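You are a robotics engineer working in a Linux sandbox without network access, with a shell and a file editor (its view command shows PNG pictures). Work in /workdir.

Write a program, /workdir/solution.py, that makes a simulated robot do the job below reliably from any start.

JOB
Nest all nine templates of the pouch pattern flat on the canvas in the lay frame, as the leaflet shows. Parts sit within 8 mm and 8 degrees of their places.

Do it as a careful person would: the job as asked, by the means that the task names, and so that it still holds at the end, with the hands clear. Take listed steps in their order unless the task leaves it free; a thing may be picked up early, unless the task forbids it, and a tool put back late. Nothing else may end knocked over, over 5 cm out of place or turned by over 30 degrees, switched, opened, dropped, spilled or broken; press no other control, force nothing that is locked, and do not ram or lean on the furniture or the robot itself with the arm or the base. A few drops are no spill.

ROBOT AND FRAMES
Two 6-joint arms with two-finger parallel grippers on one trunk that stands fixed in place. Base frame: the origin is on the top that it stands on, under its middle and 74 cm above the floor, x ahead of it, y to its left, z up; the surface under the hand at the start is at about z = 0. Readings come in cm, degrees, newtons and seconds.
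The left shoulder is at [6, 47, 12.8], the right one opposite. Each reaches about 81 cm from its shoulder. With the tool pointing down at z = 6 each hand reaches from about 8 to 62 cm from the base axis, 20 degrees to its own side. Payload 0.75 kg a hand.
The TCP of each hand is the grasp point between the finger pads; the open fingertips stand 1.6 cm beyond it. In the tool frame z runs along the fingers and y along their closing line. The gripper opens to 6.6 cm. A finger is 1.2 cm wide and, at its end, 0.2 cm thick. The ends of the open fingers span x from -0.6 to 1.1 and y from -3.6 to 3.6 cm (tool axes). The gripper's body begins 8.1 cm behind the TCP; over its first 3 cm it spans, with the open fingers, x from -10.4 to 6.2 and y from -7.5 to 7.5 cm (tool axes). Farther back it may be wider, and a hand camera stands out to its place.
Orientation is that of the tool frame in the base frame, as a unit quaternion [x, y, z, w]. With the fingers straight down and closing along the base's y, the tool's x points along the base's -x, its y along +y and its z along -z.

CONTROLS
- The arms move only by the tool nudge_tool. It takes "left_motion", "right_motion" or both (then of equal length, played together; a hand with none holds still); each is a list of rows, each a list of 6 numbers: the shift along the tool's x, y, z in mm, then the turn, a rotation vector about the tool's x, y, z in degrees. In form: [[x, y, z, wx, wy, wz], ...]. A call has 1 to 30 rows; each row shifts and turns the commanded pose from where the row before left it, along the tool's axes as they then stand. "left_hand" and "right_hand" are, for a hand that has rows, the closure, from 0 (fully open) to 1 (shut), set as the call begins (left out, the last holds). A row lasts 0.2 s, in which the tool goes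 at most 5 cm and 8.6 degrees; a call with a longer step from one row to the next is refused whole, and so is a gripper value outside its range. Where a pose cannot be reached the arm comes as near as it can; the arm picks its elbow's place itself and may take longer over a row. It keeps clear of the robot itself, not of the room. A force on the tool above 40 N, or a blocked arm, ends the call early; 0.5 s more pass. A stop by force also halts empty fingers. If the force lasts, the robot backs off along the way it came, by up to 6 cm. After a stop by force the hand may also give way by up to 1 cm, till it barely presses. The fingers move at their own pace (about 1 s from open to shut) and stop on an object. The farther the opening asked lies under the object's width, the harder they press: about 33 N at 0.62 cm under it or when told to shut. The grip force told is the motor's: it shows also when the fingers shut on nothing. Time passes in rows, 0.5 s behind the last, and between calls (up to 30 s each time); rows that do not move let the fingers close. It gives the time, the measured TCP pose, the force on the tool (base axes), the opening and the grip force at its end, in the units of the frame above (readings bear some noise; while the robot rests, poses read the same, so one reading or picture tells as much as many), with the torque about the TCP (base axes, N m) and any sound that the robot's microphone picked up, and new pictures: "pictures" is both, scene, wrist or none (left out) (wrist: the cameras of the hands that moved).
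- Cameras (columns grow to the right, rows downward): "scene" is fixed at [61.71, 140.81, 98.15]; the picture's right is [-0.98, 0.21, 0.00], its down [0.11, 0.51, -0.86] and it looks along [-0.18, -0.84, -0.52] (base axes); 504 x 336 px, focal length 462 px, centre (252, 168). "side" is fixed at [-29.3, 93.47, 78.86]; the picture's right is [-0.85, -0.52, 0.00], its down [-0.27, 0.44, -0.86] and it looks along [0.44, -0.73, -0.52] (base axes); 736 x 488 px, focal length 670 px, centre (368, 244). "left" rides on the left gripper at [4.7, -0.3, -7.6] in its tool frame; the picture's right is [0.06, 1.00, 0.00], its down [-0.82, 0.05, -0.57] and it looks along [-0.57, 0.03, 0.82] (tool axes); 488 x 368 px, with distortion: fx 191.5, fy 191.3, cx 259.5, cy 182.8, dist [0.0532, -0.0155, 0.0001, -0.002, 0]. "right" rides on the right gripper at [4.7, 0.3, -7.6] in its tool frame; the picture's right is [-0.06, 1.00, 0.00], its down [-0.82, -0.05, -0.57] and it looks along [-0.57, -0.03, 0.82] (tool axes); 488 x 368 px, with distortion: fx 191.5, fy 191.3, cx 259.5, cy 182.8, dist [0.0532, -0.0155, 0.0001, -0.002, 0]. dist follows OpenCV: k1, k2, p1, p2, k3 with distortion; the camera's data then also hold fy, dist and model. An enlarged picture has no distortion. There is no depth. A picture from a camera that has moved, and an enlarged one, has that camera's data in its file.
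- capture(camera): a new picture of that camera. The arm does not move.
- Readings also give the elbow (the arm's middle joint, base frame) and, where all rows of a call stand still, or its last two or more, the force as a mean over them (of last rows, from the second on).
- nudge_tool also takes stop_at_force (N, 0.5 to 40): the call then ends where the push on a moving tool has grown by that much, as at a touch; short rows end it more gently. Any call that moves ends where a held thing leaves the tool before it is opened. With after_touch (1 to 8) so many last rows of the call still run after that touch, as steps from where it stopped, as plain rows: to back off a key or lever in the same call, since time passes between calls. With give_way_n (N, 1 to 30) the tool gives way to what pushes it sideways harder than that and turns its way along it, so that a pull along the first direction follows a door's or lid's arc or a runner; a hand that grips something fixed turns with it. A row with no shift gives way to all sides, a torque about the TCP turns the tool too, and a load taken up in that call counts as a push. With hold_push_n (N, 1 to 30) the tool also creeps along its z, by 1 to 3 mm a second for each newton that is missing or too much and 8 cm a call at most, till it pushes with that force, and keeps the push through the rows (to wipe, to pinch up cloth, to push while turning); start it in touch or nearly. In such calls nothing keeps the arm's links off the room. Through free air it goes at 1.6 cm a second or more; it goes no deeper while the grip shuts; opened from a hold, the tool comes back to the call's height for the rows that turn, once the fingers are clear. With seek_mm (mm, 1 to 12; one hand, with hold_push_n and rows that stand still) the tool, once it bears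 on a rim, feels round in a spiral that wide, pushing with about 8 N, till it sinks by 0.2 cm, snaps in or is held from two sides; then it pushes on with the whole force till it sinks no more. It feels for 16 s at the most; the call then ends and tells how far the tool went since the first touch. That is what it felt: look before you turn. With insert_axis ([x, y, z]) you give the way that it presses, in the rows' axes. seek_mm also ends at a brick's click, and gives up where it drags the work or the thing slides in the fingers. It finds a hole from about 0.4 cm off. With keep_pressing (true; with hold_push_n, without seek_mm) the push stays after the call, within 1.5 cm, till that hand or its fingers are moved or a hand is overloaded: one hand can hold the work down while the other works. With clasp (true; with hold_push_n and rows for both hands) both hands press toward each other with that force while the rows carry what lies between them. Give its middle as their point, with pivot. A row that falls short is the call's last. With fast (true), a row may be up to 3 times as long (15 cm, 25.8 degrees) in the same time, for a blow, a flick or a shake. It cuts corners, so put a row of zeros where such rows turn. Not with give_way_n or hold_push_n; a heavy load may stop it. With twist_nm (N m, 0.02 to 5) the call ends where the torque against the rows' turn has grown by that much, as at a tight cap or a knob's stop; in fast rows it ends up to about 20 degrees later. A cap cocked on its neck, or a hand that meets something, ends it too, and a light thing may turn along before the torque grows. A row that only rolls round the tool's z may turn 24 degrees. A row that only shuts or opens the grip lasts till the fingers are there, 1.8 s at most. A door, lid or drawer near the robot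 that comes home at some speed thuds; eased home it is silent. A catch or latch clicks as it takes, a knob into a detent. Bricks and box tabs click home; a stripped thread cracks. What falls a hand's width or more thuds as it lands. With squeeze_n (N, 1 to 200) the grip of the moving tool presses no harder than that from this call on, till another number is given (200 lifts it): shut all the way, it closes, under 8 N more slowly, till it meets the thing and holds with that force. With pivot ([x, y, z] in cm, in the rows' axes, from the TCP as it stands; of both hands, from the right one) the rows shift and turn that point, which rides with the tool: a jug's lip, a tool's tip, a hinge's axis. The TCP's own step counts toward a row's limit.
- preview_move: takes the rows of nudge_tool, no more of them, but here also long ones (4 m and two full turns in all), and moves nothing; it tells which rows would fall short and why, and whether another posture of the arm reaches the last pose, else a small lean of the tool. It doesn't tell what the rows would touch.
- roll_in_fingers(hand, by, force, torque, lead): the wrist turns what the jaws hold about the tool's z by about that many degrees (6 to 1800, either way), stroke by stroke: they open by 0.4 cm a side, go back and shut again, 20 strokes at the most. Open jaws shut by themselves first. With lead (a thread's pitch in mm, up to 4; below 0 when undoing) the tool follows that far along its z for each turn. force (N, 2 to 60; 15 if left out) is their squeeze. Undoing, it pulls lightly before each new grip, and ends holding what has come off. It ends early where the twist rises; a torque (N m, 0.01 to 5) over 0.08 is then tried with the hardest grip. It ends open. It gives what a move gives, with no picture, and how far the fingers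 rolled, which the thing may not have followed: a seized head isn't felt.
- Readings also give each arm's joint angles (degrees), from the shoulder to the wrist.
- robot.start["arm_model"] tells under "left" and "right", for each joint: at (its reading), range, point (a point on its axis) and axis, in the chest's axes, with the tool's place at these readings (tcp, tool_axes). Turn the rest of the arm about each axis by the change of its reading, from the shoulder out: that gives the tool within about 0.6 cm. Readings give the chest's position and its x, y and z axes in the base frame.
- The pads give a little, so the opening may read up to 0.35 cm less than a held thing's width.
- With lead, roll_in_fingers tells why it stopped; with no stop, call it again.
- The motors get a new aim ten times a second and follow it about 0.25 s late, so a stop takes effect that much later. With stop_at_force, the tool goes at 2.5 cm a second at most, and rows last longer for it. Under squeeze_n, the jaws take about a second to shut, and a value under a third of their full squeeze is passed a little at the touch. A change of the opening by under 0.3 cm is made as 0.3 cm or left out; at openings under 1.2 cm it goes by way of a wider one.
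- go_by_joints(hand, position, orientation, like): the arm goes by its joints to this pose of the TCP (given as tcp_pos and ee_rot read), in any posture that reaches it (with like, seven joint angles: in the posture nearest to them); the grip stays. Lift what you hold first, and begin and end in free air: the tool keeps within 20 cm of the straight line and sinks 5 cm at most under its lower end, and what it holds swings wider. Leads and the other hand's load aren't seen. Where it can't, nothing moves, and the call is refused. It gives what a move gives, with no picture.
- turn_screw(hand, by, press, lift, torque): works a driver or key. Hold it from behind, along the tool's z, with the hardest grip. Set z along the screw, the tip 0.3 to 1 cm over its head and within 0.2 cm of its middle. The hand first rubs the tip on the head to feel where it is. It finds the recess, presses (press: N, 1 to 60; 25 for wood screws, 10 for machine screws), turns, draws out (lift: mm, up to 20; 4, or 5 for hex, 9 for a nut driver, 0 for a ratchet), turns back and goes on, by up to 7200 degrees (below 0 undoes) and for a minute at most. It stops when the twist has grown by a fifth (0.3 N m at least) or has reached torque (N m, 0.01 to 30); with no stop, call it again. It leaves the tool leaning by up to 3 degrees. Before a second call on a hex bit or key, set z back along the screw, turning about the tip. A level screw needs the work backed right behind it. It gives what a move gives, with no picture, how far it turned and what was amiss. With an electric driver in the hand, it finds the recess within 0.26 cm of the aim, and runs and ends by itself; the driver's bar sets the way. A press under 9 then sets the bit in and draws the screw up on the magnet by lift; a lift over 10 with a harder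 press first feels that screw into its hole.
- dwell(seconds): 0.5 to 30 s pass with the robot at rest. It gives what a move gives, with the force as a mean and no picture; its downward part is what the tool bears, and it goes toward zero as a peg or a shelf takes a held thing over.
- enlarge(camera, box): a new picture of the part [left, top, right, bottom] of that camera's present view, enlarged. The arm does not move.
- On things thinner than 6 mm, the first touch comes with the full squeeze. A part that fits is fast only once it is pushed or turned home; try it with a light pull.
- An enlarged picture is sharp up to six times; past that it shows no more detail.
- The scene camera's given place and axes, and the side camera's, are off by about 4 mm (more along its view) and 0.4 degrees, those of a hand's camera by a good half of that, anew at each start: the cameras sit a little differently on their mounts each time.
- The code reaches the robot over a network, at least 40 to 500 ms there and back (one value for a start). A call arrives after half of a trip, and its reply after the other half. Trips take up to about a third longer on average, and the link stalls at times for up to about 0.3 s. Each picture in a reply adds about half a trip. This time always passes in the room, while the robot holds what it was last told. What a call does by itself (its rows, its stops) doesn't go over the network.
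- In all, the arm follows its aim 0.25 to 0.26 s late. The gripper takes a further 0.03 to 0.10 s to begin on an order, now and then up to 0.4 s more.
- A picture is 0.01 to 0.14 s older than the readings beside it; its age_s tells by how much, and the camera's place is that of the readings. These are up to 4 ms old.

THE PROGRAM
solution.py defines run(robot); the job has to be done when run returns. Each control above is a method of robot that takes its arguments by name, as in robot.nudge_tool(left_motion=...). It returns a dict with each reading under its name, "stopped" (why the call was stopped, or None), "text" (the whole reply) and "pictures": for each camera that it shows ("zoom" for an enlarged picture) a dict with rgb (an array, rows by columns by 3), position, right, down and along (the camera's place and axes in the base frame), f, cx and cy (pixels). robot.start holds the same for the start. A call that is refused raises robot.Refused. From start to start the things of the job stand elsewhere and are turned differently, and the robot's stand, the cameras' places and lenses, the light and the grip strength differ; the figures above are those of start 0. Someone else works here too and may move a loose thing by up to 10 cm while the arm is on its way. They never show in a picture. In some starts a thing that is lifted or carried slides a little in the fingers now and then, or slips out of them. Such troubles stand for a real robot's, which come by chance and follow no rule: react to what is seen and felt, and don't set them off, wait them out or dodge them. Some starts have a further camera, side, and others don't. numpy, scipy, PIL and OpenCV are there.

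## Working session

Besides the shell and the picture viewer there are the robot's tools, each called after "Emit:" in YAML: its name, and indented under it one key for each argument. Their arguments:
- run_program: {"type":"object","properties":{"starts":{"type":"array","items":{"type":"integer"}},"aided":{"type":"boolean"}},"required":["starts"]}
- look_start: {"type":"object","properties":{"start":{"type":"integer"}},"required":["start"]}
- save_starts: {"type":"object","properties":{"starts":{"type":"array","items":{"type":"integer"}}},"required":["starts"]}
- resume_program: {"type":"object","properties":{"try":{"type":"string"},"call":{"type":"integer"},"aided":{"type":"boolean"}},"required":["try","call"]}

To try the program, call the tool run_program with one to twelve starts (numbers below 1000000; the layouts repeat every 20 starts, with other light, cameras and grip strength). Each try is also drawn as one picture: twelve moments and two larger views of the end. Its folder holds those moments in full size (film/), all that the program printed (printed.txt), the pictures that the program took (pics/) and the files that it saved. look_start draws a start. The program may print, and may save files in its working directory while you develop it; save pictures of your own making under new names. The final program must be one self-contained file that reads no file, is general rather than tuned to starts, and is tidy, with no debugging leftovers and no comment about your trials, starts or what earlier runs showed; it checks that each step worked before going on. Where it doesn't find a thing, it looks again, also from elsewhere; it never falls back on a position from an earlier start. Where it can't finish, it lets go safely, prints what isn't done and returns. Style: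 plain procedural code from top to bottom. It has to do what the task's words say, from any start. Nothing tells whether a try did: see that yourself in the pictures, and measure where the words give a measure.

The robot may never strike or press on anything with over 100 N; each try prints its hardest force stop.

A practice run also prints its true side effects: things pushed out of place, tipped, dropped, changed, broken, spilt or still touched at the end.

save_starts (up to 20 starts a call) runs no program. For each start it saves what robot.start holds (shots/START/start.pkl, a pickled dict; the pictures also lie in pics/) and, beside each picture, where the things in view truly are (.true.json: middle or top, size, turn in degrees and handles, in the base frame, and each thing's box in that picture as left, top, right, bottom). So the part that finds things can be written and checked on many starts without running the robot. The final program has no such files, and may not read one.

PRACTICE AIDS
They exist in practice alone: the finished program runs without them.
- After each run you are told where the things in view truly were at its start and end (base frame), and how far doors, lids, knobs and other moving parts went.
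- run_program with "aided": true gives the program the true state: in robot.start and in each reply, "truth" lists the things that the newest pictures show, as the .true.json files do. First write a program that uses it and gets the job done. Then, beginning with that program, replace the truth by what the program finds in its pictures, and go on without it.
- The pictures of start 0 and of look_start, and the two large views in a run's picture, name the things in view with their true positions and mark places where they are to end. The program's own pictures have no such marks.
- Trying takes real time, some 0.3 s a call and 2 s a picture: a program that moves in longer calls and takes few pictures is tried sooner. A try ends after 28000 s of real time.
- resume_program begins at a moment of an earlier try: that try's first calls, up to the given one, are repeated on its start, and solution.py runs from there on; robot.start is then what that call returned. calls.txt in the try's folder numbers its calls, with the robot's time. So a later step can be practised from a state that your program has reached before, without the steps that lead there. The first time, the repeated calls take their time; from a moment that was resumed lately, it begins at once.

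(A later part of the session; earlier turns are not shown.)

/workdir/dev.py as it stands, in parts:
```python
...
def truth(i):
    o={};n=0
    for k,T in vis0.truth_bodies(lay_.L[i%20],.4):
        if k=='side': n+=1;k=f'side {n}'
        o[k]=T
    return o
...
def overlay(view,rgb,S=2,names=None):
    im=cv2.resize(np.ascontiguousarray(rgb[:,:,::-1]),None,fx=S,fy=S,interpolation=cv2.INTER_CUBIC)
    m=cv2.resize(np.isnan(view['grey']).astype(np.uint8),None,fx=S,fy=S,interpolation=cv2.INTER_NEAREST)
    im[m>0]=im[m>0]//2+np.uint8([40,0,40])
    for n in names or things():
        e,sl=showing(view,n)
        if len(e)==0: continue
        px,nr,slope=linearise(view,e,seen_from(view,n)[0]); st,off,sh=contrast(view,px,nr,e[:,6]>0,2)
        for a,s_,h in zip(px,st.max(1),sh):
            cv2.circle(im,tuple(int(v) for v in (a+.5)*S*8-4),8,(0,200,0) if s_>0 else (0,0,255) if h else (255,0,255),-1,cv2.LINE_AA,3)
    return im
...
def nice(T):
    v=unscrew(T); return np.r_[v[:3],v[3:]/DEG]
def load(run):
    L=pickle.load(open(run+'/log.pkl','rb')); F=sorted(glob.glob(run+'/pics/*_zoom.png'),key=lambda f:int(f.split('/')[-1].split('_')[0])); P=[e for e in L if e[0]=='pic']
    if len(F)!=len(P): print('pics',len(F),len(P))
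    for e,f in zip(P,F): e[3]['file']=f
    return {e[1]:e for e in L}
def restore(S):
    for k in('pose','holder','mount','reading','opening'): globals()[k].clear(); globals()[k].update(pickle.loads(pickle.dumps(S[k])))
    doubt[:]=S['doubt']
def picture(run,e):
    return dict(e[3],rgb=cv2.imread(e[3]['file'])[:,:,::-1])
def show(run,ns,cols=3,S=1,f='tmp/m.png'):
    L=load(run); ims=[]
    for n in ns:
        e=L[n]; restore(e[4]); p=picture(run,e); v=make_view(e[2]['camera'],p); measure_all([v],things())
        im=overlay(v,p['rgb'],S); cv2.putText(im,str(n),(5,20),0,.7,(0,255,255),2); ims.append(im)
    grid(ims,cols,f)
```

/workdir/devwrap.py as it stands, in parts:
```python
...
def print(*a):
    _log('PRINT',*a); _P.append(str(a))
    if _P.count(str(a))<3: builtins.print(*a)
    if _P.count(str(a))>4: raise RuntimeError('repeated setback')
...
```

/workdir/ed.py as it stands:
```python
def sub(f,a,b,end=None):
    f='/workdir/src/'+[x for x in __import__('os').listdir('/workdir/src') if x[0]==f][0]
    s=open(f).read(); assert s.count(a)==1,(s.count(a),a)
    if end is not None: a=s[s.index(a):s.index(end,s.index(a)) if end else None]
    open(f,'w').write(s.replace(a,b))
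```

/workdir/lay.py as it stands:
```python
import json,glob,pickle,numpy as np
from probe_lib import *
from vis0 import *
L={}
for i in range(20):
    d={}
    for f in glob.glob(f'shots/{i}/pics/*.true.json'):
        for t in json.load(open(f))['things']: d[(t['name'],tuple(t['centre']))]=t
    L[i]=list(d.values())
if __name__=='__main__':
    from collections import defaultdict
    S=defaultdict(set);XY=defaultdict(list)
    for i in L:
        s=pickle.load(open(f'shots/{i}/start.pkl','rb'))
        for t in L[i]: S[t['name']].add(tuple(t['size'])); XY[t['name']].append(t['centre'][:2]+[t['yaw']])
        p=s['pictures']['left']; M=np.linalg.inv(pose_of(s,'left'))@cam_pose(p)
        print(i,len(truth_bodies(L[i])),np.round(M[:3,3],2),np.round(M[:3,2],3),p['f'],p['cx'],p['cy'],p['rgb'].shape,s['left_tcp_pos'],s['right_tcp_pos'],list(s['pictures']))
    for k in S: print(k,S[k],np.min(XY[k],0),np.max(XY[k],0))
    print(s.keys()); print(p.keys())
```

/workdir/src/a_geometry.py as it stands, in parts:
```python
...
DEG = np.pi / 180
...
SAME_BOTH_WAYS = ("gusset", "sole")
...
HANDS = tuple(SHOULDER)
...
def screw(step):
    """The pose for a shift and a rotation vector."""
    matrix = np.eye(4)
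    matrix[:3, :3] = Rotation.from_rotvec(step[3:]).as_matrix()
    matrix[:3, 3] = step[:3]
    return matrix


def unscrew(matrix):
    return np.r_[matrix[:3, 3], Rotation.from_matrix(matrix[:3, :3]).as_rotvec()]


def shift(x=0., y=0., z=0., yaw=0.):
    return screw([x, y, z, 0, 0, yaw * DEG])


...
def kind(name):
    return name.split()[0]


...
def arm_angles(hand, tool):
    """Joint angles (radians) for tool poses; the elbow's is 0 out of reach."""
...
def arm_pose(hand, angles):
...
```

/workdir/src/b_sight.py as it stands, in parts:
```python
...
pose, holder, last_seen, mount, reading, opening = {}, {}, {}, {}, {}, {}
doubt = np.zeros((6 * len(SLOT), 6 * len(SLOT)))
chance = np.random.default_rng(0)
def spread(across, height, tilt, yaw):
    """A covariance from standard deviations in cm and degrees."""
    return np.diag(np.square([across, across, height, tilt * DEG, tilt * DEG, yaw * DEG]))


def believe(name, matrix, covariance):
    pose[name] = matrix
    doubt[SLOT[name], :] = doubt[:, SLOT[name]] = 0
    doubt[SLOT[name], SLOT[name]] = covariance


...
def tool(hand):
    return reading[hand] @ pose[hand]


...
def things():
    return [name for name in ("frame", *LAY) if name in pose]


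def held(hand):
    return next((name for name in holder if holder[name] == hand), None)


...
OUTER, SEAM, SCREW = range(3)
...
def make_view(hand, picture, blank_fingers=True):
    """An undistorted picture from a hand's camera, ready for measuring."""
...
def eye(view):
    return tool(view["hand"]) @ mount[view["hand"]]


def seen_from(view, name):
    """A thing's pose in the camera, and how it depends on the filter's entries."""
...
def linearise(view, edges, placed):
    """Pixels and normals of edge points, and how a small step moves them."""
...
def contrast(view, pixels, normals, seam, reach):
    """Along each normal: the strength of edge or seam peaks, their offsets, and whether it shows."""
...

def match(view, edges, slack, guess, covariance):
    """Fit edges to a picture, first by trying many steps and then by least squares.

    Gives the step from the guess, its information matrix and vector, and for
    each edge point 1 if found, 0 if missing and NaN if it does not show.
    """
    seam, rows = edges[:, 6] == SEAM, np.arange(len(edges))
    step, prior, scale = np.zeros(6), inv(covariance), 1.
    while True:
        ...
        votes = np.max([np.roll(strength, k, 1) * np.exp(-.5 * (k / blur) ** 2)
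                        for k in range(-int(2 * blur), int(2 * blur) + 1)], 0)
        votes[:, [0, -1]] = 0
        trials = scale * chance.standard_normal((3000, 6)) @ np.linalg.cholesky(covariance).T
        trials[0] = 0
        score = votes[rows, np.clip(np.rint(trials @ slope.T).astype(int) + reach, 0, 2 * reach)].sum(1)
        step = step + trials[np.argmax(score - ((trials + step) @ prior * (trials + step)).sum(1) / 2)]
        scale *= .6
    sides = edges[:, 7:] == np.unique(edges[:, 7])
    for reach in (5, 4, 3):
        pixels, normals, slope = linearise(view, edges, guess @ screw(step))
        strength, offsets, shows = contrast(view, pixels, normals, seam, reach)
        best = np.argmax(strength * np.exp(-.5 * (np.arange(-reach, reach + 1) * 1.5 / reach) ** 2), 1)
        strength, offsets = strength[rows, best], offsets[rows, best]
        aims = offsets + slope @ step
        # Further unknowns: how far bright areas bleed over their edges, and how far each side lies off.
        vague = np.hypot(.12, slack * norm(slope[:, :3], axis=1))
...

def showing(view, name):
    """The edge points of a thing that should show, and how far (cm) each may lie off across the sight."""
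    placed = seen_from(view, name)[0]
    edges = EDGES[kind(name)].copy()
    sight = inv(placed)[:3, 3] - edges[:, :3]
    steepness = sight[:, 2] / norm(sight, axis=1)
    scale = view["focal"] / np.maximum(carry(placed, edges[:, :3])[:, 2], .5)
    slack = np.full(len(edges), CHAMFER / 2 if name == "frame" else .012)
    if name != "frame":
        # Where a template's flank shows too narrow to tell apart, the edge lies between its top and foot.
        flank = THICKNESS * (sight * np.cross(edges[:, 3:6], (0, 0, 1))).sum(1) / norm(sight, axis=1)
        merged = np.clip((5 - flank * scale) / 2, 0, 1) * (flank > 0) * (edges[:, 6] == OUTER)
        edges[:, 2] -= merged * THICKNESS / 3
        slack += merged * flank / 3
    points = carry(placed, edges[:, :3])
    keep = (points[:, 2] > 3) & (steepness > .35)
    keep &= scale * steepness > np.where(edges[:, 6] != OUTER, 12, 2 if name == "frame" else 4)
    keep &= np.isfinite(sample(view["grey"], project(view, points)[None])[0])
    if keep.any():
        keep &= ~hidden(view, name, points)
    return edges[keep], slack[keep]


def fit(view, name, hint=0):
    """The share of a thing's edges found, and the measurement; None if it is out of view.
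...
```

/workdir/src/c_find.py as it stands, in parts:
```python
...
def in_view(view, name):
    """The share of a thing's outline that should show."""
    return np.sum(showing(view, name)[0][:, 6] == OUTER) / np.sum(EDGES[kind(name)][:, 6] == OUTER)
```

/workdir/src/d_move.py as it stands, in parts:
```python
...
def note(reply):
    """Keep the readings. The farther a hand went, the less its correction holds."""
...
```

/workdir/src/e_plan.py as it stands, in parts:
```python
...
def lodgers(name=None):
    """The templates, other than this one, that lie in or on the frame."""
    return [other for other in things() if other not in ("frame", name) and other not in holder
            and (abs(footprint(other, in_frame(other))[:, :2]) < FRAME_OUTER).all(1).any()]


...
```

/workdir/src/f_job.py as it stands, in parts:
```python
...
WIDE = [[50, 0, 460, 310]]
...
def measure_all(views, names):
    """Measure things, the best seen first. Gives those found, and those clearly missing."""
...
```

```bash
cd /workdir; grep -v "  settle\|^END" runs/013_start2/trace.txt | sed -n 18,150p | cut -c1-150 | sed 's/  */ /g'
```

```text
12 30s search [ 36 -20 29]
15 36s look r d [-0.31 0.82 0.06 1.25 0.42 2.03] fr71 bo84 so88 si160 ta27 si1100 ta100
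15 36s found side 2 [ 19.3 -22.06 1.1 -0. -0. 2.27]
15 36s PICK left gusset pitch -8 head -90
18 46s look l d [ 0.31 -0.4 0.21 -0.66 0.25 -0.67] gu92 fr100 fl100 fa100
20 48s look l d [ 0.06 -0.01 -0.02 0.04 -0.02 -0.29] gu99 fl100
23 51s look l d [ 0. 0.01 -0.02 0.02 -0.02 -0.12] gu100
24 53s held 1.64
24 53s LOWER gusset 
28 63s look l d [ 1. -0.36 0.06 -0.99 1.94 0.48] fr97 gu91
32 67s look l d [-0.01 0.06 -0.09 -0.24 -0.01 -0.09] gu93 gu84 fr100 fr100
32 67s bring z1.00 off 0.24 [ 0.16 0.09 0.16 0.28 -0.2 0.17] gap 0.85 h 1.11 1.20
37 72s look l d [ 0.03 0.04 -0.05 -0.18 -0.04 -0.09] gu99 gu100 fr100 fr97
37 72s bring z0.12 off 0.12 [-0.01 -0.05 0.14 -0.27 -0.05 -0.02] gap 0.99 h 0.24 0.28
37 72s SLIDE gusset
40 73s look l d [-0.07 -0.02 0.05 0.08 0.13 0.22] gu99 gu100 fr94 fr98
40 73s bring z0.06 off 0.16 [-0.1 -0.1 -0.01 0.06 0.17 -0.07] gap -0.00 h 0.01 0.09
42 78s search [45.75 10.36 15. ]
45 86s look l d [-0.85 0.58 -0.15 2.81 -2.78 0.68] fr100 gu97
45 86s LAID gusset [-0.05 -0.16 -0.01 0.01 0.09 -0.16]
45 86s PICK right tab pitch -15 head -80
49 98s look r d [-0.64 -1.01 -0.38 -0.07 0.34 -1.53] si1100 ta97 si2100 bo96 so91
51 101s look r d [-0.08 0.09 0.05 -0.02 -0.05 -0.1 ] ta100 si1100 so43
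53 102s look r d [-0.11 0.02 0.01 0.05 0.06 -0.08] ta100 si1100
54 104s held 1.64
54 104s LOWER tab 
57 112s FORGET frame
57 112s look r d [-0.94 -1.66 1.29 0.89 -0.28 2.01] fr46 gu74 ta88 fr56
58 114s search [39.18 7.9 22. ]
62 128s look l d [-0.21 0.12 0.13 0.12 0.29 0.2 ] gu100
62 128s found frame [ 39.18 7.88 1.8 -0. 0. -89.4 ]
62 128s LOWER tab 
66 143s FORGET gusset
66 143s FORGET frame
66 143s look r d [-0. -0. -0. 0. 0. -0.] fr66 gu56 ta97 fr66 gu57 fr64 gu58
66 143s PRINT the frame is not where it was
66 143s SETDOWN tab
69 149s look r d [ 1.15 1.5 -1.15 -0.43 0.59 -1.39] si199 so89 ta97 bo93
72 155s FORGET tab
73 158s search [39.18 7.88 22. ]
77 167s look l d [ 0. 0. 0. -0. -0. -0.]
77 167s found frame [ 39.11 7.8 1.8 -0.01 0. -89.78]
77 167s found gusset [ 47.17 10.85 1.55 1.51 -1.4 -89.89]
77 167s search [47.21 11.04 22. ]
79 174s look l d [ 0.02 -0.26 -0.01 1.01 0.12 -0.02] fr98 gu100
79 174s search [ 21.92 -32.58 22. ]
82 181s FORGET side 1
82 181s FORGET sole
82 181s look r d [ 0.42 -2.07 -1.13 0.2 1.5 2.21] fr100 so39 si265 si151 bo88 so57 si285 si147
82 181s found tab [ 24.6 -31.81 1.33 1.12 -3.18 -145.45]
82 181s found side 1 [ 21.94 -20.7 1.36 4.05 -1.56 0.97]
82 181s found sole [ 32.18 -20.96 1.29 -1.26 -2.11 -85.32]
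82 181s PICK right tab pitch 16 head 160
85 189s look r d [ 0.12 1.67 0.57 -4.04 -4.06 -1.54] si1100 ta99 so91 bo10 fr77
87 192s look r d [ 0.29 -0.1 0.22 -0.47 -0.28 0.1 ] ta100 si1100 so100 bo25
90 195s look r d [ 0.07 0.1 -0.03 0.15 -0.05 -0.06] ta100 si1100
93 198s look r d [ 0.03 0.04 -0. -0.07 0.06 -0.11] ta100 si1100
94 200s held 1.61
94 200s LOWER tab 
97 207s look r d [-0. -0. -0. -0. 0. -0.] fr54 ta79
103 213s look r d [-0.03 -1.38 0.42 0.4 -0.24 0.05] fr84 ta100 ta86 fr100
103 213s bring z1.00 off 1.51 [ 0.25 1.45 -0.31 0.16 1.45 0.27] gap -0.51 h 0.62 0.77
109 219s look r d [-0.03 0.07 -0.04 0.75 0.46 0.07] fr100 ta100 ta100 fr100
109 219s bring z1.00 off 0.22 [-0.06 0.08 0.26 0.72 -0.04 -0.11] gap 0.23 h 1.24 1.29
115 225s look r d [ 0.01 0.02 -0.01 -0.06 0.07 -0.02] fr96 ta100 ta100 fr100
115 225s bring z0.12 off 0.14 [ 0.08 0.09 0.08 -0.25 0.33 -0.2 ] gap 0.22 h 0.19 0.23
115 225s SLIDE tab
121 231s look r d [-0.01 0. -0. -0.03 -0.03 0.04] fr98 ta100 ta100 fr100
121 231s bring z0.06 off 0.13 [-0.06 0.1 0.03 -0.01 0.31 -0.12] gap -0.01 h 0.08 0.11
127 236s look r d [-0. 0.02 0.01 0.38 -0.14 -0.21] fr100 ta100 ta100 fr72
127 236s bring z0.06 off 0.09 [ 0. 0.08 -0.03 0.37 0.54 0.05] gap 0.02 h 0.00 0.07
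129 241s search [45.18 -1.95 15. ]
131 243s look r d [-0.01 -0.24 0.09 1.61 0.68 0.7 ] fr98 gu100 ta100 bo47
131 243s LAID tab [ 0.14 -0.03 -0.01 -0.01 -0. 0.16]
131 243s PICK right side 1 pitch 8 head 60
133 252s FORGET body
133 252s FORGET side 2
133 252s look r d [-0.46 0.51 -0.01 -0.02 -0.13 -0.01] fr91 si1100 so100 si269 bo24 si268 bo50
135 255s look r d [ 0.12 -0.01 -0.16 -0.34 -0.08 -0.21] si1100 so100
138 258s look r d [ 0.07 0.05 -0.02 -0.16 -0.32 -0.06] si1100
139 260s held 1.64
139 260s LOWER side 1 aside
142 266s look r d [ 0.11 -0.18 0.09 -0.61 -0.45 0.15] fr96 si1100 gu97 ta92
145 269s look r d [ 0.07 0.13 0.05 0.31 -0.22 -0.31] si198 fr80 ta100 fr97 si194
145 269s bring z1.00 off 0.10 [-0.05 -0.03 0.09 -0.25 0.1 0.38] gap 1.36 h 1.06 1.11
149 272s look r d [ 0.01 -0.02 -0.01 0.02 0.15 -0.09] si196 fr87 si1100 fr100 ta100
149 272s bring z0.12 off 0.10 [-0.08 -0.05 -0.03 0.01 0.54 0.02] gap 1.35 h 0.06 0.11
149 272s SLIDE side 1
152 274s look r d [ 0.01 0.01 -0.01 -0.01 0.06 0.03] si195 fr82 si188 fr100 ta100
152 274s bring z0.06 off 0.07 [-0.06 -0.02 0.02 0.03 0.66 -0.02] gap 1.38 h 0.05 0.11
154 278s search [36.25 0.72 15. ]
156 282s look r d [ 0.27 -0.57 0.03 0.99 1.57 0.54] fr98 si1100 gu100 ta100
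156 282s LAID side 1 [-0.12 0.04 -0. -0.01 0.01 -0.22]
156 282s search [ 19.16 -20.88 22. ]
158 286s look r d [-0.42 -0.13 0.14 0.56 0.25 0.56] fr100 so100
158 286s found side 2 [ 36.34 -31.42 0.94 -0.14 -1.07 -85.62]
158 286s found body [ 43.11 -20.59 1.09 -0.88 -0.5 -85.68]
158 286s PICK left side 1 pitch 8 head -40
161 296s look l d [-0.11 -0.14 -0.03 1.46 1.43 -0.1 ] fr95 si198 gu100 bo100 ta100 so95
164 300s look l d [-0.02 -0.02 0.02 0.04 -0.04 -0.37] si1100 fr100 ta100
169 306s look l d [-0.02 0.03 0.01 0.08 -0.1 -0.13] si1100 fr93
174 311s look l d [-0.01 -0. 0.04 -0.05 -0.07 0.06] si1100 fr93
175 313s held 1.64
175 313s LOWER side 1 
178 322s look l d [ 0.65 0.46 -0.05 -4.45 -0.28 -0.12] fr100 gu100 si176
181 325s look l d [ 0. -0.04 -0. -0.12 -0.07 -0.08] gu99 si1100 fr100 fr98 si1100
181 325s bring z1.00 off 0.19 [-0.08 0.11 0.04 0.86 0.23 0.57] gap 0.87 h 0.96 1.11
187 330s look l d [ 0. -0.02 -0.01 0.05 0.08 0.1 ] gu100 si1100 fr93 si1100 fr97
187 330s bring z0.12 off 0.16 [-0.14 0.04 -0.04 0.17 0.26 -0.07] gap 0.85 h 0.06 0.11
187 330s SLIDE side 1
193 336s look l d [ 0.01 -0.01 -0.05 -0.08 -0.1 -0.12] gu96 si1100 fr95 fr97 si1100
193 336s bring z0.06 off 0.15 [ 0.07 0.07 0.08 0.1 -0.01 0.48] gap 0.06 h 0.13 0.15
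199 342s look l d [-0.02 -0.04 -0.02 -0.06 0.01 0.09] gu97 si1100 fr94 fr100 si1100
199 342s bring z0.06 off 0.07 [ 0.03 -0.02 0.08 -0.08 0.09 -0.12] gap 0.12 h 0.13 0.15
201 346s search [40.14 18.27 15. ]
203 351s look l d [-0.38 -0.1 0.11 1.84 -0.85 0.37] fr98 gu100 si1100
203 351s LAID side 1 [ 0.09 -0.03 0. -0.01 0.03 -0.3 ]
203 351s PICK left face pitch -15 head 40
207 367s look l d [ 0.2 -0.89 -0.18 1.12 5.14 -1.17] fa100 fl100 fr100 po100
209 370s FORGET face
209 370s look l d [ 0. 0. 0. -0. -0. 0.] fa13 fa34 fa39
209 370s PRINT the face is not where it was
209 370s search [49.48 39.31 22. ]
214 388s look l d [ 0.05 0.75 0.08 -3.13 -3.7 1.2 ] fr64 po100 fl100 fr86
214 388s found face [48.26 45.01 1.08 0.63 -0.54 94.49]
214 388s PICK left side 1 pitch 0 head -40
216 393s look l d [ 0.02 0.13 0.15 0.77 -0.89 -0.46] fr100 gu94 si199
218 396s look l d [-0.01 -0.02 -0.01 -0. -0.05 -0.23] si1100 gu100 fr92
223 402s look l d [-0.01 -0.03 -0.01 -0.09 -0.03 -0.11] si1100 gu100 fr88
224 404s held 1.64
224 404s LOWER side 1 
227 407s look l d [ 0.01 0.03 0.04 -0.13 0.06 0.35] fr100 gu98 si187
230 410s look l d [-0.03 -0.01 -0.01 0.08 0.13 -0.3 ] gu99 fr93 si194 fr93 si174
```

```bash
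cd /workdir && cat > t30.py <<'E'
exec(open('dev.py').read())
show(sys.argv[1],[int(a) for a in sys.argv[2:]],cols=3,S=1)
E
python t30.py runs/013_start2 15 49 57 66 207 209; grep -v "  settle\|^END" runs/013_start2/trace.txt | sed -n 4,17p | cut -c1-150 | sed 's/  */ /g'
```

```text
5 8s found face [49.17 40.04 1.1 0. -0. 95.08]
5 8s found pocket [ 27.75 41.27 1.1 0. -0. 178.53]
5 8s found flap [38.34 39.06 1.1 0. -0. 94.94]
5 8s search [ 36 -31 29]
8 15s look r d [0. 0. 0. 0. 0. 0.]
8 15s found tab [ 22.51 -31.47 1.1 -0. -0. -145.89]
8 15s found side 1 [ 34.32 -30.99 1.1 -0. 0. -86.42]
8 15s found body [ 41.7 -20.44 1.1 -0. 0.01 -85.94]
8 15s found sole [ 30.52 -20.98 1.1 0. -0. 94.33]
8 15s search [34 4 23]
10 24s look l d [-0.36 0.1 -0.1 -0.32 -1.83 -0.7 ] so93
10 24s found frame [39.02 8.17 1.8 -0. -0. 93.58]
10 24s search [36 25 29]
12 30s look l d [-0.24 0. 0.11 -1.63 0.41 2.62] fr100 fa100 fl100 po100
```

View /workdir/tmp/m.png

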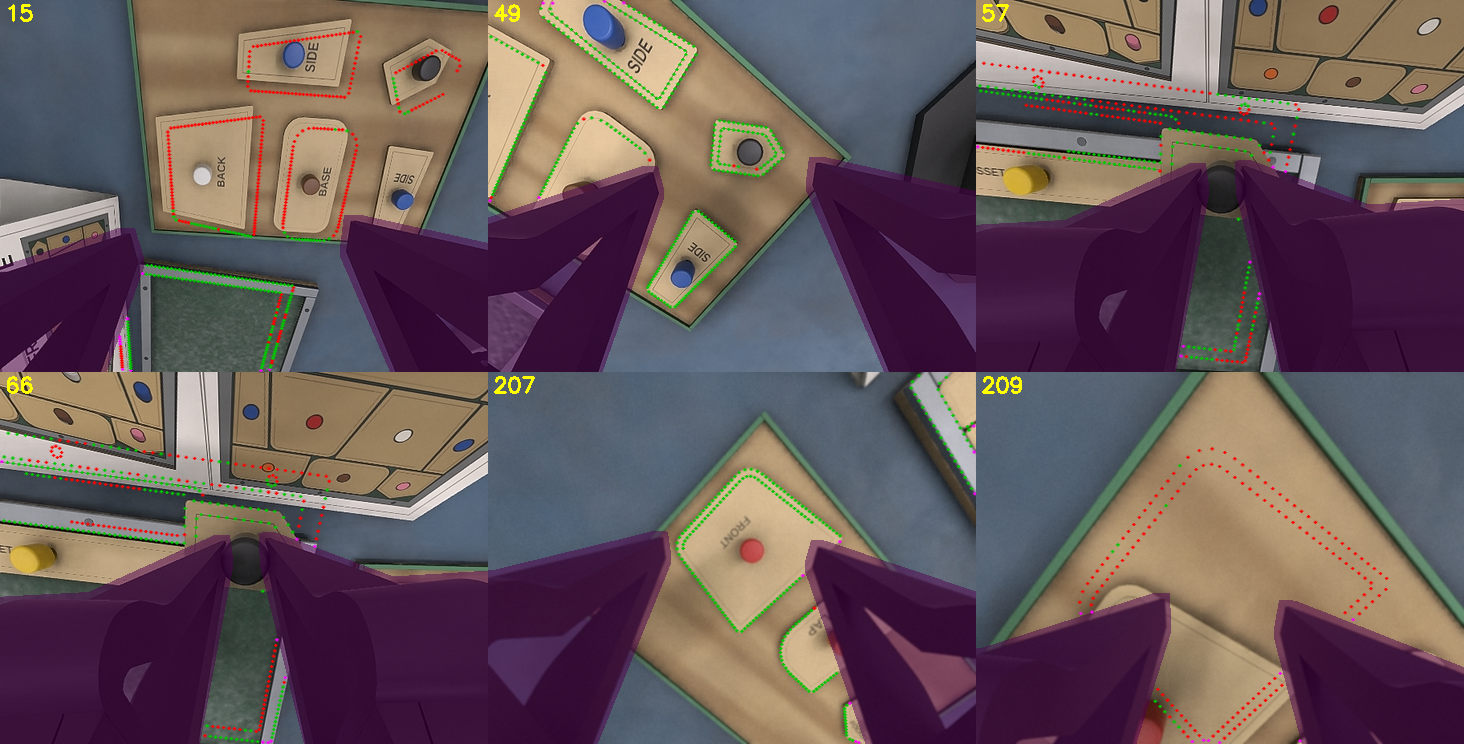

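```bash
cd /workdir && cat t21.py; cat > t32.py <<'E'
exec(open('dev.py').read())
# true hand corrections: refit logged looks against the true map
def corr(run,i):
    L=load(run); TR=truth(i); out=[]
    for n,e in L.items():
        if e[0]!='pic' or not np.isfinite(e[4]['doubt']).all(): continue
        restore(e[4]); h=e[2]['camera']
        if not things(): continue
        p=picture(run,e); v=make_view(h,p); measure_all([v],things())
        best=None
        for nm in things():
            if nm in holder or (nm!='frame' and 'frame' in pose and nm in lodgers()): continue
            r=fit(v,nm); iv=in_view(v,nm)
            if not r or r[0]<.93 or iv<(.25 if nm=='frame' else .6): continue
            cands=[TR[k]@shift(yaw=t) for k in TR if kind(k)==kind(nm) for t in ((0,180) if nm in('frame',*SAME_BOTH_WAYS) else (0,))]
            T=min(cands,key=lambda T:norm(unscrew(inv(T)@pose[nm])*[1,1,1,9,9,9]))
            if norm(T[:2,3]-pose[nm][:2,3])>3: continue
            c=inv(reading[h])@T@inv(pose[nm])@tool(h)
            sc=iv*(3 if nm=='frame' else 1)
            if best is None or sc>best[0]: best=sc,c,nm
        if best: out.append((n,h,reading[h].copy(),best[1],best[2],held(h)))
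    return out
import multiprocessing as mp
R=[('runs/013_start0',0),('runs/013_start1',1),('runs/011_start2',2),('runs/013_start5',5)]
with mp.Pool(2) as p: o=p.starmap(corr,R)
pickle.dump(o,open('tmp/corr.pkl','wb'))
for (r,i),oo in zip(R,o):
    for h in HANDS:
        a=np.array([nice(x[3]) for x in oo if x[1]==h]); print(r,h,len(a),'mean',a.mean(0),'sd',a.std(0))
E
OMP_NUM_THREADS=1 timeout 570 python t32.py
```

```text
exec(open('dev.py').read())
def replay(run,upto=9999,each=None):
    L=load(run); first=True
    for n,e in L.items():
        if n>upto: break
        if e[0]=='move':
            if not first: note(e[2])
        elif first:
            if 'frame' in e[4]['pose'] and len(e[4]['pose'])==12: restore(e[4]); first=False
        if e[0]=='pic' and not first:
            S=e[4]
            for k in S['holder']:
                if k not in holder: believe(k,S['pose'][k],spread(.12,.1,1,1.5)); holder[k]=S['holder'][k]; last=k
            for k in list(holder):
                if k not in S['holder']: believe(k,pose['frame']@inv(S['pose']['frame'])@S['pose'][k],spread(.25,.1,1,1.5)); del holder[k]
            if abs(wrap(yaw_of(pose['frame'])-yaw_of(S['pose']['frame'])))>90: turn_round('frame')
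            v=make_view(e[2]['camera'],picture(run,e)); f,m=measure_all([v],things())
            if each: each(n,v,f,m)
if __name__=='__main__':
    replay('runs/010_start0',93,lambda n,v,f,m: n>28 and print(n,nice(inv(place_of('gusset'))@in_frame('gusset')),m or ''))
runs/013_start0 left 17 mean [ 0.13  0.06 -0.02 -0.2   0.21  4.13] sd [0.14 0.1  0.2  0.44 0.37 0.22]
runs/013_start0 right 22 mean [ 0.05  0.08  0.23  0.48  0.09 -2.63] sd [0.17 0.19 0.15 1.95 1.66 0.55]
runs/013_start1 left 19 mean [ 0.14 -0.01  0.18 -0.09 -0.15 -2.87] sd [0.06 0.08 0.04 0.32 0.33 0.3 ]
runs/013_start1 right 21 mean [ 0.13  0.06  0.1  -0.09  0.32 -2.02] sd [0.13 0.04 0.08 0.88 0.64 0.3 ]
runs/011_start2 left 16 mean [-0.01 -0.23  0.05  0.59 -1.04  2.81] sd [0.24 0.24 0.14 1.5  1.86 0.31]
runs/011_start2 right 20 mean [-0.21  0.04  0.16  1.51 -0.72 -1.63] sd [0.3  0.38 0.18 1.72 1.5  0.55]
runs/013_start5 left 31 mean [ 0.12  0.13  0.06 -0.1   0.39 -0.48] sd [0.35 0.3  0.14 0.91 0.46 0.48]
runs/013_start5 right 37 mean [-0.17  0.5   0.09  0.67 -0.24 -0.27] sd [0.39 0.51 0.25 2.22 2.15 1.04]
```

```bash
cd /workdir && cat > t33.py <<'E'
exec(open('dev.py').read())
o=pickle.load(open('tmp/corr.pkl','rb'))
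def jac(h,T):
    q=arm_angles(h,T); T0=arm_pose(h,q)
    return np.array([unscrew(inv(T0)@arm_pose(h,q+1e-4*np.eye(6)[k]))/1e-4 for k in range(6)]).T
for oo in o:
  for h in HANDS:
    X=[x for x in oo if x[1]==h]; Y=np.array([unscrew(x[3]) for x in X]); J=np.array([jac(h,x[2]) for x in X])
    s=f'{h[0]} n{len(X)}'
    for nm,F in (('const',lambda k:np.eye(3)),('base',lambda k:np.c_[np.eye(3),X[k][2][:3,:3].T]),('joints',lambda k:np.c_[np.eye(3),J[k,3:,:5]])):
        A=np.vstack([F(k) for k in range(len(X))]); y=Y[:,3:].ravel()/DEG
        c=np.linalg.solve(A.T@A+.02*np.eye(A.shape[1]),A.T@y); r=(y-A@c).reshape(-1,3); s+=f' | {nm} {r.std(0)}'
    print(s); print('     ',c)
    # joint offsets with translation
    A=np.vstack([np.c_[np.eye(6),J[k,:,:5]] for k in range(len(X))]); w=np.tile([1/.15]*3+[1/(.4*DEG)]*3,len(X)); y=Y.ravel()
    pr=np.diag(1/np.array([.4]*3+[3*DEG]*8)**2); c=np.linalg.solve((A.T*w**2)@A+pr,(A.T*w**2)@y); r=(y-A@c).reshape(-1,6)
    print('      full',r.std(0)/[1,1,1,DEG,DEG,DEG],c[:3],c[3:]/DEG)
E
python t33.py
```

```text
l n17 | const [0.44 0.37 0.22] | base [0.18 0.23 0.24] | joints [0.19 0.17 0.22]
      [ 0.07  0.02  3.01 -1.08 -0.21 -0.21  0.08  0.89]
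      full [0.06 0.11 0.19 0.26 0.16 0.23] [0.06 0.   0.23] [-0.04 -0.    4.19  0.14 -0.02 -0.48  0.09  1.  ]
r n22 | const [1.95 1.66 0.55] | base [0.4  0.38 0.53] | joints [0.27 0.17 0.12]
      [ 0.11  0.1  -1.19  0.67 -0.18 -0.18 -2.68 -0.09]
      full [0.08 0.11 0.09 0.29 0.18 0.15] [ 0.1   0.01 -0.06] [ 0.18  0.07 -0.71  1.19  0.26  0.2  -2.62 -0.88]
l n19 | const [0.32 0.33 0.3 ] | base [0.21 0.21 0.29] | joints [0.19 0.18 0.19]
      [-0.34 -0.12 -0.91  1.81  0.55  0.55 -0.48 -1.21]
      full [0.06 0.09 0.04 0.24 0.16 0.22] [ 0.13 -0.01  0.14] [-0.24 -0.12 -2.5   0.24 -0.03  0.12 -0.41 -0.22]
r n21 | const [0.88 0.64 0.3 ] | base [0.23 0.28 0.3 ] | joints [0.17 0.19 0.14]
      [ 0.03  0.16 -1.69  0.01 -0.09 -0.09 -1.11 -0.14]
      full [0.07 0.07 0.05 0.18 0.2  0.15] [ 0.12  0.02 -0.02] [ 0.08  0.15 -1.27  0.48  0.01  0.17 -1.06 -0.52]
l n16 | const [1.5  1.86 0.31] | base [0.34 0.49 0.31] | joints [0.16 0.25 0.24]
      [ 0.    0.02  3.53  0.23 -0.23 -0.23 -1.98 -1.39]
      full [0.19 0.11 0.11 0.15 0.29 0.24] [ 0.06 -0.05  0.21] [ 0.02 -0.04  3.6   0.35 -1.22  1.44 -1.89 -1.94]
r n20 | const [1.72 1.5  0.55] | base [0.49 0.48 0.73] | joints [0.41 0.31 0.23]
      [-0.06 -0.04 -0.5   0.66  0.01  0.01 -1.88 -2.18]
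      full [0.16 0.11 0.12 0.42 0.33 0.26] [ 0.06  0.08 -0.36] [-0.05 -0.11  0.07  1.18 -0.41  1.72 -1.89 -3.35]
l n31 | const [0.91 0.46 0.48] | base [0.41 0.45 0.47] | joints [0.25 0.32 0.41]
      [-0.04  0.17 -0.79 -0.45  0.28  0.28 -0.43  0.32]
      full [0.17 0.25 0.12 0.23 0.35 0.44] [0.09 0.12 0.26] [-0.12  0.13  0.03  0.42  0.02 -0.41 -0.47  1.36]
r n37 | const [2.22 2.15 1.04] | base [0.79 1.06 1.04] | joints [0.44 0.39 0.43]
      [ 0.05 -0.1   1.5   1.    0.2   0.2  -3.03 -1.76]
      full [0.31 0.32 0.15 0.45 0.39 0.44] [-0.06  0.27 -0.13] [ 0.13 -0.12  2.31  1.84 -0.35  0.84 -2.99 -1.87]
```

```bash
cd /workdir && grep -v "  settle\|^END\|found" runs/013_start5/trace.txt | sed -n 10,56p | cut -c1-150 | sed 's/  */ /g'; grep "PICK\|PRINT\|FORGET\|SETD" runs/013_start5/trace.txt | cut -c1-60 | tr '\n' ';'
```

```text
15 38s look r d [ 0.3 0.33 0.04 1.56 -1.71 1.26] fr100 bo100 so100 si1100
15 38s PICK left gusset pitch -15 head -90
18 48s look l d [-0.04 0.01 0.06 -0.16 -0.26 -0.13] gu91 fl100 fa100 po100
20 50s look l d [ 0.03 -0.05 -0.02 -0.01 -0.05 0. ] gu100 fl100
24 56s look l d [-0.02 -0.01 -0.01 0.01 -0.02 -0.01] gu100
25 58s held 1.64
25 58s LOWER gusset 
29 72s look l d [-0.49 0.87 -0.48 -2.09 1.12 0.08] fr96 gu100
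34 78s look l d [ 0.17 -0.02 0.14 0.04 -0.54 -0.07] gu100 gu100 fr88 fr89
34 78s bring z1.00 off 0.29 [-0.15 0.23 -0. -0.44 0.36 -0.06] gap 0.74 h 0.91 1.08
40 85s look l d [-0.02 0.01 0.06 0.11 -0.1 -0.09] gu100 gu100 fr79 fr89
40 85s bring z0.12 off 0.23 [ 0.01 0.05 0.24 1. -0.24 -0.41] gap 0.84 h 0.28 0.44
40 85s SLIDE gusset
46 92s look l d [ 0.05 -0.03 -0.01 0.07 -0.42 0.08] gu99 gu99 fr100 fr81
46 92s bring z0.06 off 0.38 [ 0.29 0.07 0.33 0.2 -0.04 -0.01] gap 0.00 h 0.37 0.40
52 98s look l d [ 0.01 -0. -0. 0.01 -0.02 -0.07] gu100 gu99 fr100 fr78
52 98s bring z0.06 off 0.38 [ 0.28 0.08 0.31 0.5 -0.21 0. ] gap -0.00 h 0.31 0.43
58 105s look l d [ 0.03 -0. 0.01 0.01 -0.28 0.07] gu100 gu99 fr95 fr78
58 105s bring z0.06 off 0.35 [ 0.23 0.09 0.29 0.27 -0.27 0.05] gap -0.02 h 0.29 0.41
64 112s look l d [ 0.01 0.01 0.01 -0.03 -0.09 0.12] gu100 gu100 fr97 fr81
64 112s bring z0.06 off 0.36 [ 0.23 0.08 0.3 0.48 -0.31 0.07] gap -0.02 h 0.29 0.44
65 115s LOWER gusset 
68 118s look l d [-0.14 -0.07 -0.02 0.15 0.47 0. ] fr97 gu100
71 121s look l d [ 0.05 0.05 -0.03 -0.26 -0.07 -0.16] gu100 gu100 fr80 fr89
71 121s bring z1.00 off 0.23 [ 0.18 0.05 -0.07 0.33 -0.45 -0.05] gap 0.92 h 0.83 1.04
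76 126s look l d [ 0.04 0.02 -0.01 0.08 -0.19 -0.01] gu100 gu100 fr88 fr90
76 126s bring z0.12 off 0.24 [-0.03 0.07 0.26 0.55 -0.3 -0.01] gap 0.91 h 0.30 0.45
76 126s SLIDE gusset
82 133s look l d [ 0.05 -0.01 0.02 0.01 -0.19 0.04] gu100 gu99 fr95 fr80
82 133s bring z0.06 off 0.38 [ 0.24 0.1 0.3 0.31 -0.43 0.03] gap -0.03 h 0.27 0.46
88 140s look l d [ 0.01 0.02 0.02 -0.03 -0.12 0.05] gu100 gu100 fr100 fr77
88 140s bring z0.06 off 0.36 [ 0.25 0.06 0.29 0.09 -0.29 0.07] gap -0.00 h 0.29 0.41
94 147s look l d [-0.01 0.01 0.01 0.01 -0.04 -0.01] gu100 gu100 fr100 fr79
94 147s bring z0.06 off 0.38 [ 0.24 0.11 0.31 0.45 -0.28 0.04] gap -0.04 h 0.30 0.44
100 154s look l d [ 0.04 0.03 0.01 -0.05 -0.01 0.03] gu99 gu100 fr100 fr79
100 154s bring z0.06 off 0.36 [ 0.22 0.09 0.32 0.1 -0.24 0.07] gap -0.03 h 0.32 0.43
100 154s PRINT the gusset does not lie flat
100 154s SETDOWN gusset
104 168s look l d [-0.07 -0.43 0.22 2.28 0.47 0.06] gu97 fl100
107 174s FORGET gusset
108 177s search [33.02 40.95 22. ]
110 180s look l d [-0.1 -0.05 0.11 0.02 -0.39 0.08] fr99 fl100 fa100 po100
110 180s PICK left gusset pitch -15 head -90
113 194s look l d [ 0.25 -0.18 0.05 -2.17 0.9 -0.31] gu91 fa100 fl100 po100
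116 198s look l d [ 0.1 0.01 -0.02 0.05 -0.19 0.1 ] gu100 fl98 fa100
118 200s look l d [ 0.04 0.03 0. 0.21 -0.11 -0. ] gu100 fl100
119 203s held 1.64
15 38s PICK left gusset pitch -15 head -90;100 154s PRINT the gusset does not lie flat;100 154s SETDOWN gusset;107 174s FORGET gusset;110 180s PICK left gusset pitch -15 head -90;195 295s PRINT the gusset does not lie flat;195 295s SETDOWN gusset;202 312s FORGET gusset;206 328s PICK left gusset pitch -15 head -90;292 456s PICK right gusset pitch 0 head -100;315 492s PICK right tab pitch 0 head -130;417 629s PICK left tab pitch 0 head -140;421 642s FORGET tab;437 664s PRINT there is no room for the tab;437 664s SETDOWN tab;446 679s FORGET tab;451 694s PICK right side 1 pitch 16 head -140;485 746s PICK left face pitch -15 head -100;594 884s PRINT the face does not lie flat;594 884s SETDOWN face;600 899s FORGET face;604 911s PICK right side 1 pitch 16 head -140;621 939s SETDOWN side 1;628 957s FORGET side 1;631 965s PICK right tab pitch -8 head 0;648 993s SETDOWN tab;655 1013s FORGET tab;658 1022s PICK right gusset pitch 0 head -100;680 1054s PICK right tab pitch 0 head -130;719 1122s PICK right side 1 pitch 16 head -140;748 1171s PICK left face pitch -23 head 20;793 1265s PICK right side 2 pitch 0 head 40;821 1312s PICK right body pitch -8 head 30;853 1381s PICK left pocket pitch 0 head -100;888 1451s PICK right sole pitch 24 head -110;921 1507s PICK left flap pitch -8 head -80;954 1583s PRINT All nine templates lie in their places.;
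```

```bash
cd /workdir && python t30.py runs/013_start5 29 39 40 51 52 68; cat > t34.py <<'E'
exec(open('dev.py').read())
L=load(sys.argv[1])
for n in range(int(sys.argv[2]),int(sys.argv[3])):
    e=L[n]; h=sys.argv[4]
    if e[0]=='move':
        note(e[2]); print(n,'read',reading[h][:3,3],'cmd-read',e[3][h][:3,3]-reading[h][:3,3],'dq',(arm_angles(h,e[3][h])-arm_angles(h,reading[h]))/DEG,'F',e[2][h+'_contact_force'])
print(arm_angles(h,reading[h])/DEG)
E
python t34.py runs/013_start5 30 51 left
```

```text
30 read [35.42 -4.58  4.26] cmd-read [ 0.22 -0.51  2.11] dq [-0.07 -1.54 -0.86 -0.02  0.03 -0.15] F [-0.4, -0.2, -1.5]
31 read [35.59 -4.85  4.75] cmd-read [ 0.08 -0.29  1.67] dq [-0.1  -1.65  0.15  0.01 -0.42 -0.07] F [2.1, -2.5, 0.2]
32 read [35.54 -4.75  4.55] cmd-read [ 0.08 -0.34  1.81] dq [-0.02 -1.59 -0.24 -0.29 -0.07 -0.02] F [4.5, -6.7, 0.2]
35 read [35.36 -4.47  3.98] cmd-read [ 0.25 -0.41  1.54] dq [-0.04 -1.1  -0.67  0.09 -0.11 -0.2 ] F [-2.4, 4.3, -0.7]
36 read [35.33 -4.42  4.  ] cmd-read [ 0.29 -0.43  1.51] dq [ 0.02 -1.15 -0.49 -0.02 -0.42 -0.18] F [-5.1, 6.1, -0.7]
37 read [35.44 -4.53  3.97] cmd-read [ 0.17 -0.35  1.55] dq [ 0.   -1.48  0.08 -0.17 -0.61  0.09] F [-0.7, 2.5, -0.6]
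38 read [35.43 -4.52  3.94] cmd-read [ 0.17 -0.36  1.58] dq [-0.05 -1.45 -0.05 -0.04 -0.51 -0.08] F [-2.7, 3.4, 0.1]
41 read [35.86 -5.45  3.93] cmd-read [ 0.46 -0.48  1.64] dq [ 0.17 -0.97 -1.   -0.15 -0.31  0.34] F [-5.7, 10.1, 0.5]
42 read [35.87 -5.49  3.92] cmd-read [ 0.45 -0.44  1.66] dq [ 0.12 -1.36 -0.27  0.   -0.89 -0.01] F [1.3, -1.8, 4.2]
43 read [35.87 -5.49  3.96] cmd-read [ 0.45 -0.44  1.61] dq [ 0.09 -1.21 -0.51  0.13 -0.69 -0.07] F [-7.1, 10.6, -1.9]
44 read [35.85 -5.54  3.92] cmd-read [ 0.47 -0.39  1.65] dq [ 0.17 -1.35 -0.29  0.01 -0.77 -0.04] F [2.1, -2.4, 5.5]
47 read [35.85 -5.54  3.91] cmd-read [ 0.46 -0.37  1.61] dq [ 0.18 -1.1  -0.73 -0.01 -0.3   0.04] F [-5.4, 8.2, -0.7]
48 read [35.86 -5.55  3.91] cmd-read [ 0.45 -0.36  1.61] dq [ 0.17 -1.27 -0.4  -0.   -0.58  0.03] F [-4.0, 6.7, 1.6]
49 read [35.86 -5.56  3.9 ] cmd-read [ 0.45 -0.35  1.63] dq [ 0.12 -1.55  0.12  0.15 -1.06  0.02] F [0.4, -2.1, 7.1]
50 read [35.86 -5.55  3.88] cmd-read [ 0.45 -0.36  1.67] dq [ 0.16 -1.32 -0.4   0.01 -0.56  0.02] F [2.7, -3.7, 5.9]
[ -57.83   62.51   34.25   -8.12   73.38 -135.72]
```

View /workdir/tmp/m.png

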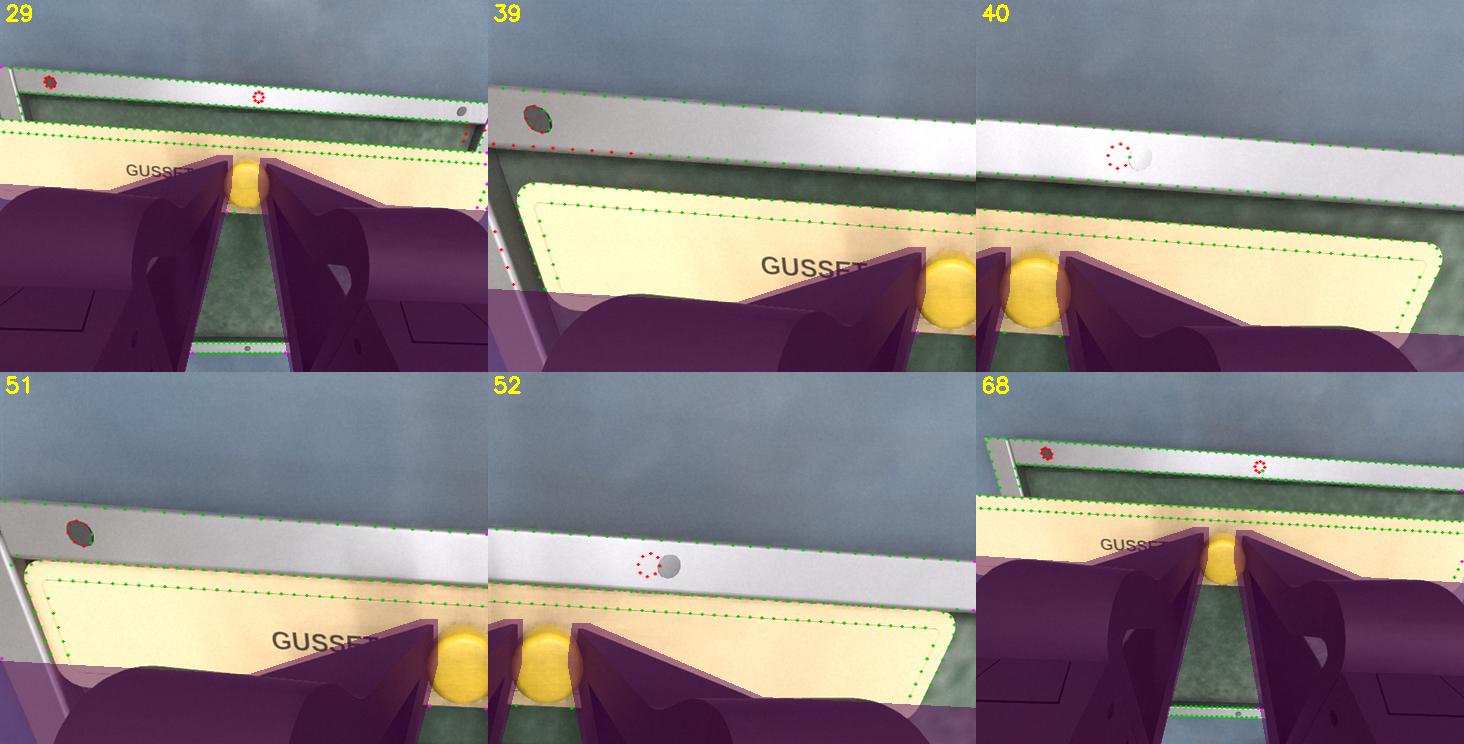

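```bash
cd /workdir && sed -i 's/contrast(view,px,nr,e\[:,6\]>0,2)/contrast(view,px,nr,e[:,6]==1,2)/' dev.py && cp src/b_sight.py tmp/b_old.py && cat > /tmp/e.py <<'E'
exec(open('/workdir/ed.py').read())
sub('b','def match(view, edges, slack, guess, covariance):','''def scatter(view, edges, guess, covariance):
    """The step from a guess that puts most edge points on edges, by ever narrower random trials."""
    step, prior, rows = np.zeros(6), inv(covariance), np.arange(len(edges))
    for _ in range(14):
        pixels, normals, slope = linearise(view, edges, guess @ screw(step))
        unsure = np.sqrt(((slope @ covariance) * slope).sum(1))
        if np.percentile(unsure, 97) < 1.2:
            break
        reach = int(np.clip(3 * unsure.max(), 4, 90))
        strength = contrast(view, pixels, normals, edges[:, 6] == SEAM, reach)[0]
        peaks = np.argsort(-strength)[:, :8, None]
        nearness = np.exp(-.5 * ((peaks - np.arange(2 * reach + 1)) / np.maximum(unsure / 3, 1)[:, None, None]) ** 2)
        votes = (strength[rows[:, None, None], peaks] * nearness).max(1)
        votes[:, [0, -1]] = 0
        trials = chance.standard_normal((2500, 6)) @ np.linalg.cholesky(covariance).T
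        trials[0] = 0
        score = votes[rows, np.clip(np.rint(trials @ slope.T).astype(int) + reach, 0, 2 * reach)].sum(1)
        best = trials[np.argsort(((trials + step) @ prior * (trials + step)).sum(1) / 2 - score)[:40]]
        step = step + best[0]
        covariance = .12 * covariance + .75 * np.cov(best.T)
    return step


def match(view, edges, slack, guess, covariance):
    """Fit edges to a picture, first by trying many steps and then by least squares.

    Gives the step from the guess, its information matrix and vector, and for
    each edge point 1 if found, 0 if missing and NaN if it does not show.
    """
    seam, rows = edges[:, 6] == SEAM, np.arange(len(edges))
    step, prior = scatter(view, edges, guess, covariance), inv(covariance)
''','    sides = edges[:, 7:]')
E
python /tmp/e.py; cat > t35.py <<'E'
exec(open('dev.py').read())
import re
old=open('tmp/b_old.py').read(); exec(old[old.index('def match('):old.index('def showing(')].replace('def match(','def match0('))
def cases():
    C=[]
    for run in ('runs/013_start0','runs/013_start1','runs/013_start5'):
        L=load(run)
        for n,e in L.items():
            if e[0]!='pic' or 'frame' not in e[4]['pose'] or e[2]['box'] not in WIDE or (run[-1]=='5' and n<660): continue
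            restore(e[4]); v=make_view(e[2]['camera'],picture(run,e)); f,m=measure_all([v],things())
            for nm in f:
                if nm in holder: continue
                r=fit(v,nm)
                if r and r[0]>.95 and len(showing(v,nm)[0])>=40 and (nm=='frame' or chance.random()<.12): C.append((run,n,nm,pickle.dumps(dict(pose=pose,holder=holder,mount=mount,reading=reading,opening=opening,doubt=doubt))))
    return C
import os
if not os.path.exists('tmp/cases.pkl'): pickle.dump(cases(),open('tmp/cases.pkl','wb'))
C=pickle.load(open('tmp/cases.pkl','rb')); LL={r:load(r) for r in {c[0] for c in C}}
def one(k):
    run,n,nm,S=C[k]; rng=np.random.default_rng(k); out=[]
    for sig in ((.3,.3,.7,.7),(.5,.5,2.5,2.5)):
        restore(pickle.loads(S)); e=LL[run][n]; h=e[2]['camera']; v=make_view(h,picture(run,e)); ref=seen_from(v,nm)[0]; e0=showing(v,nm)[0]
        cov=spread(*sig); doubt[:]=0; believe(h,pose[h]@screw(np.sqrt(np.diag(cov))*rng.standard_normal(6)),cov)
        edges,slack=showing(v,nm); guess,J=seen_from(v,nm); P=J@doubt@J.T+spread(.012,.02,.08,.04)
        for f in (match0,match):
            if len(edges)<12: out+=[np.nan]*3; continue
            t0=time.time(); step,_,_,found=f(v,edges,slack,guess,P); dt=time.time()-t0
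            px,nr,_=linearise(v,e0,ref); err=np.percentile(abs(((linearise(v,e0,guess@screw(step))[0]-px)*nr).sum(1)),98)
            out+=[err,np.nanmean(found),dt]
    return out
import multiprocessing as mp
with mp.Pool(2) as p: o=np.array(p.map(one,range(len(C))))
fr=np.array([c[2]=='frame' for c in C]); print(len(C),fr.sum())
for j,nm in enumerate(('old narrow','new narrow','old wide','new wide')):
    e,s,t=o[:,3*j:3*j+3].T
    for k,m in (('frame',fr),('tmpl',~fr)): print(nm,k,'bad',(e[m]>2.5).sum(),'bad&accepted',((e[m]>2.5)&(s[m]>.85)).sum(),'t %.3f'%np.nanmean(t[m]),np.sort(e[m][(e[m]>2.5)&(s[m]>.85)]).round(0))
E
OMP_NUM_THREADS=1 timeout 570 python t35.py
```

```text
78 56
old narrow frame bad 3 bad&accepted 2 t 0.017 [12. 14.]
old narrow tmpl bad 0 bad&accepted 0 t 0.010 []
new narrow frame bad 2 bad&accepted 2 t 0.011 [ 9. 12.]
new narrow tmpl bad 0 bad&accepted 0 t 0.006 []
old wide frame bad 4 bad&accepted 3 t 0.024 [5. 6. 7.]
old wide tmpl bad 1 bad&accepted 1 t 0.014 [6.]
new wide frame bad 7 bad&accepted 4 t 0.017 [ 5.  7. 12. 15.]
new wide tmpl bad 1 bad&accepted 1 t 0.009 [12.]
```

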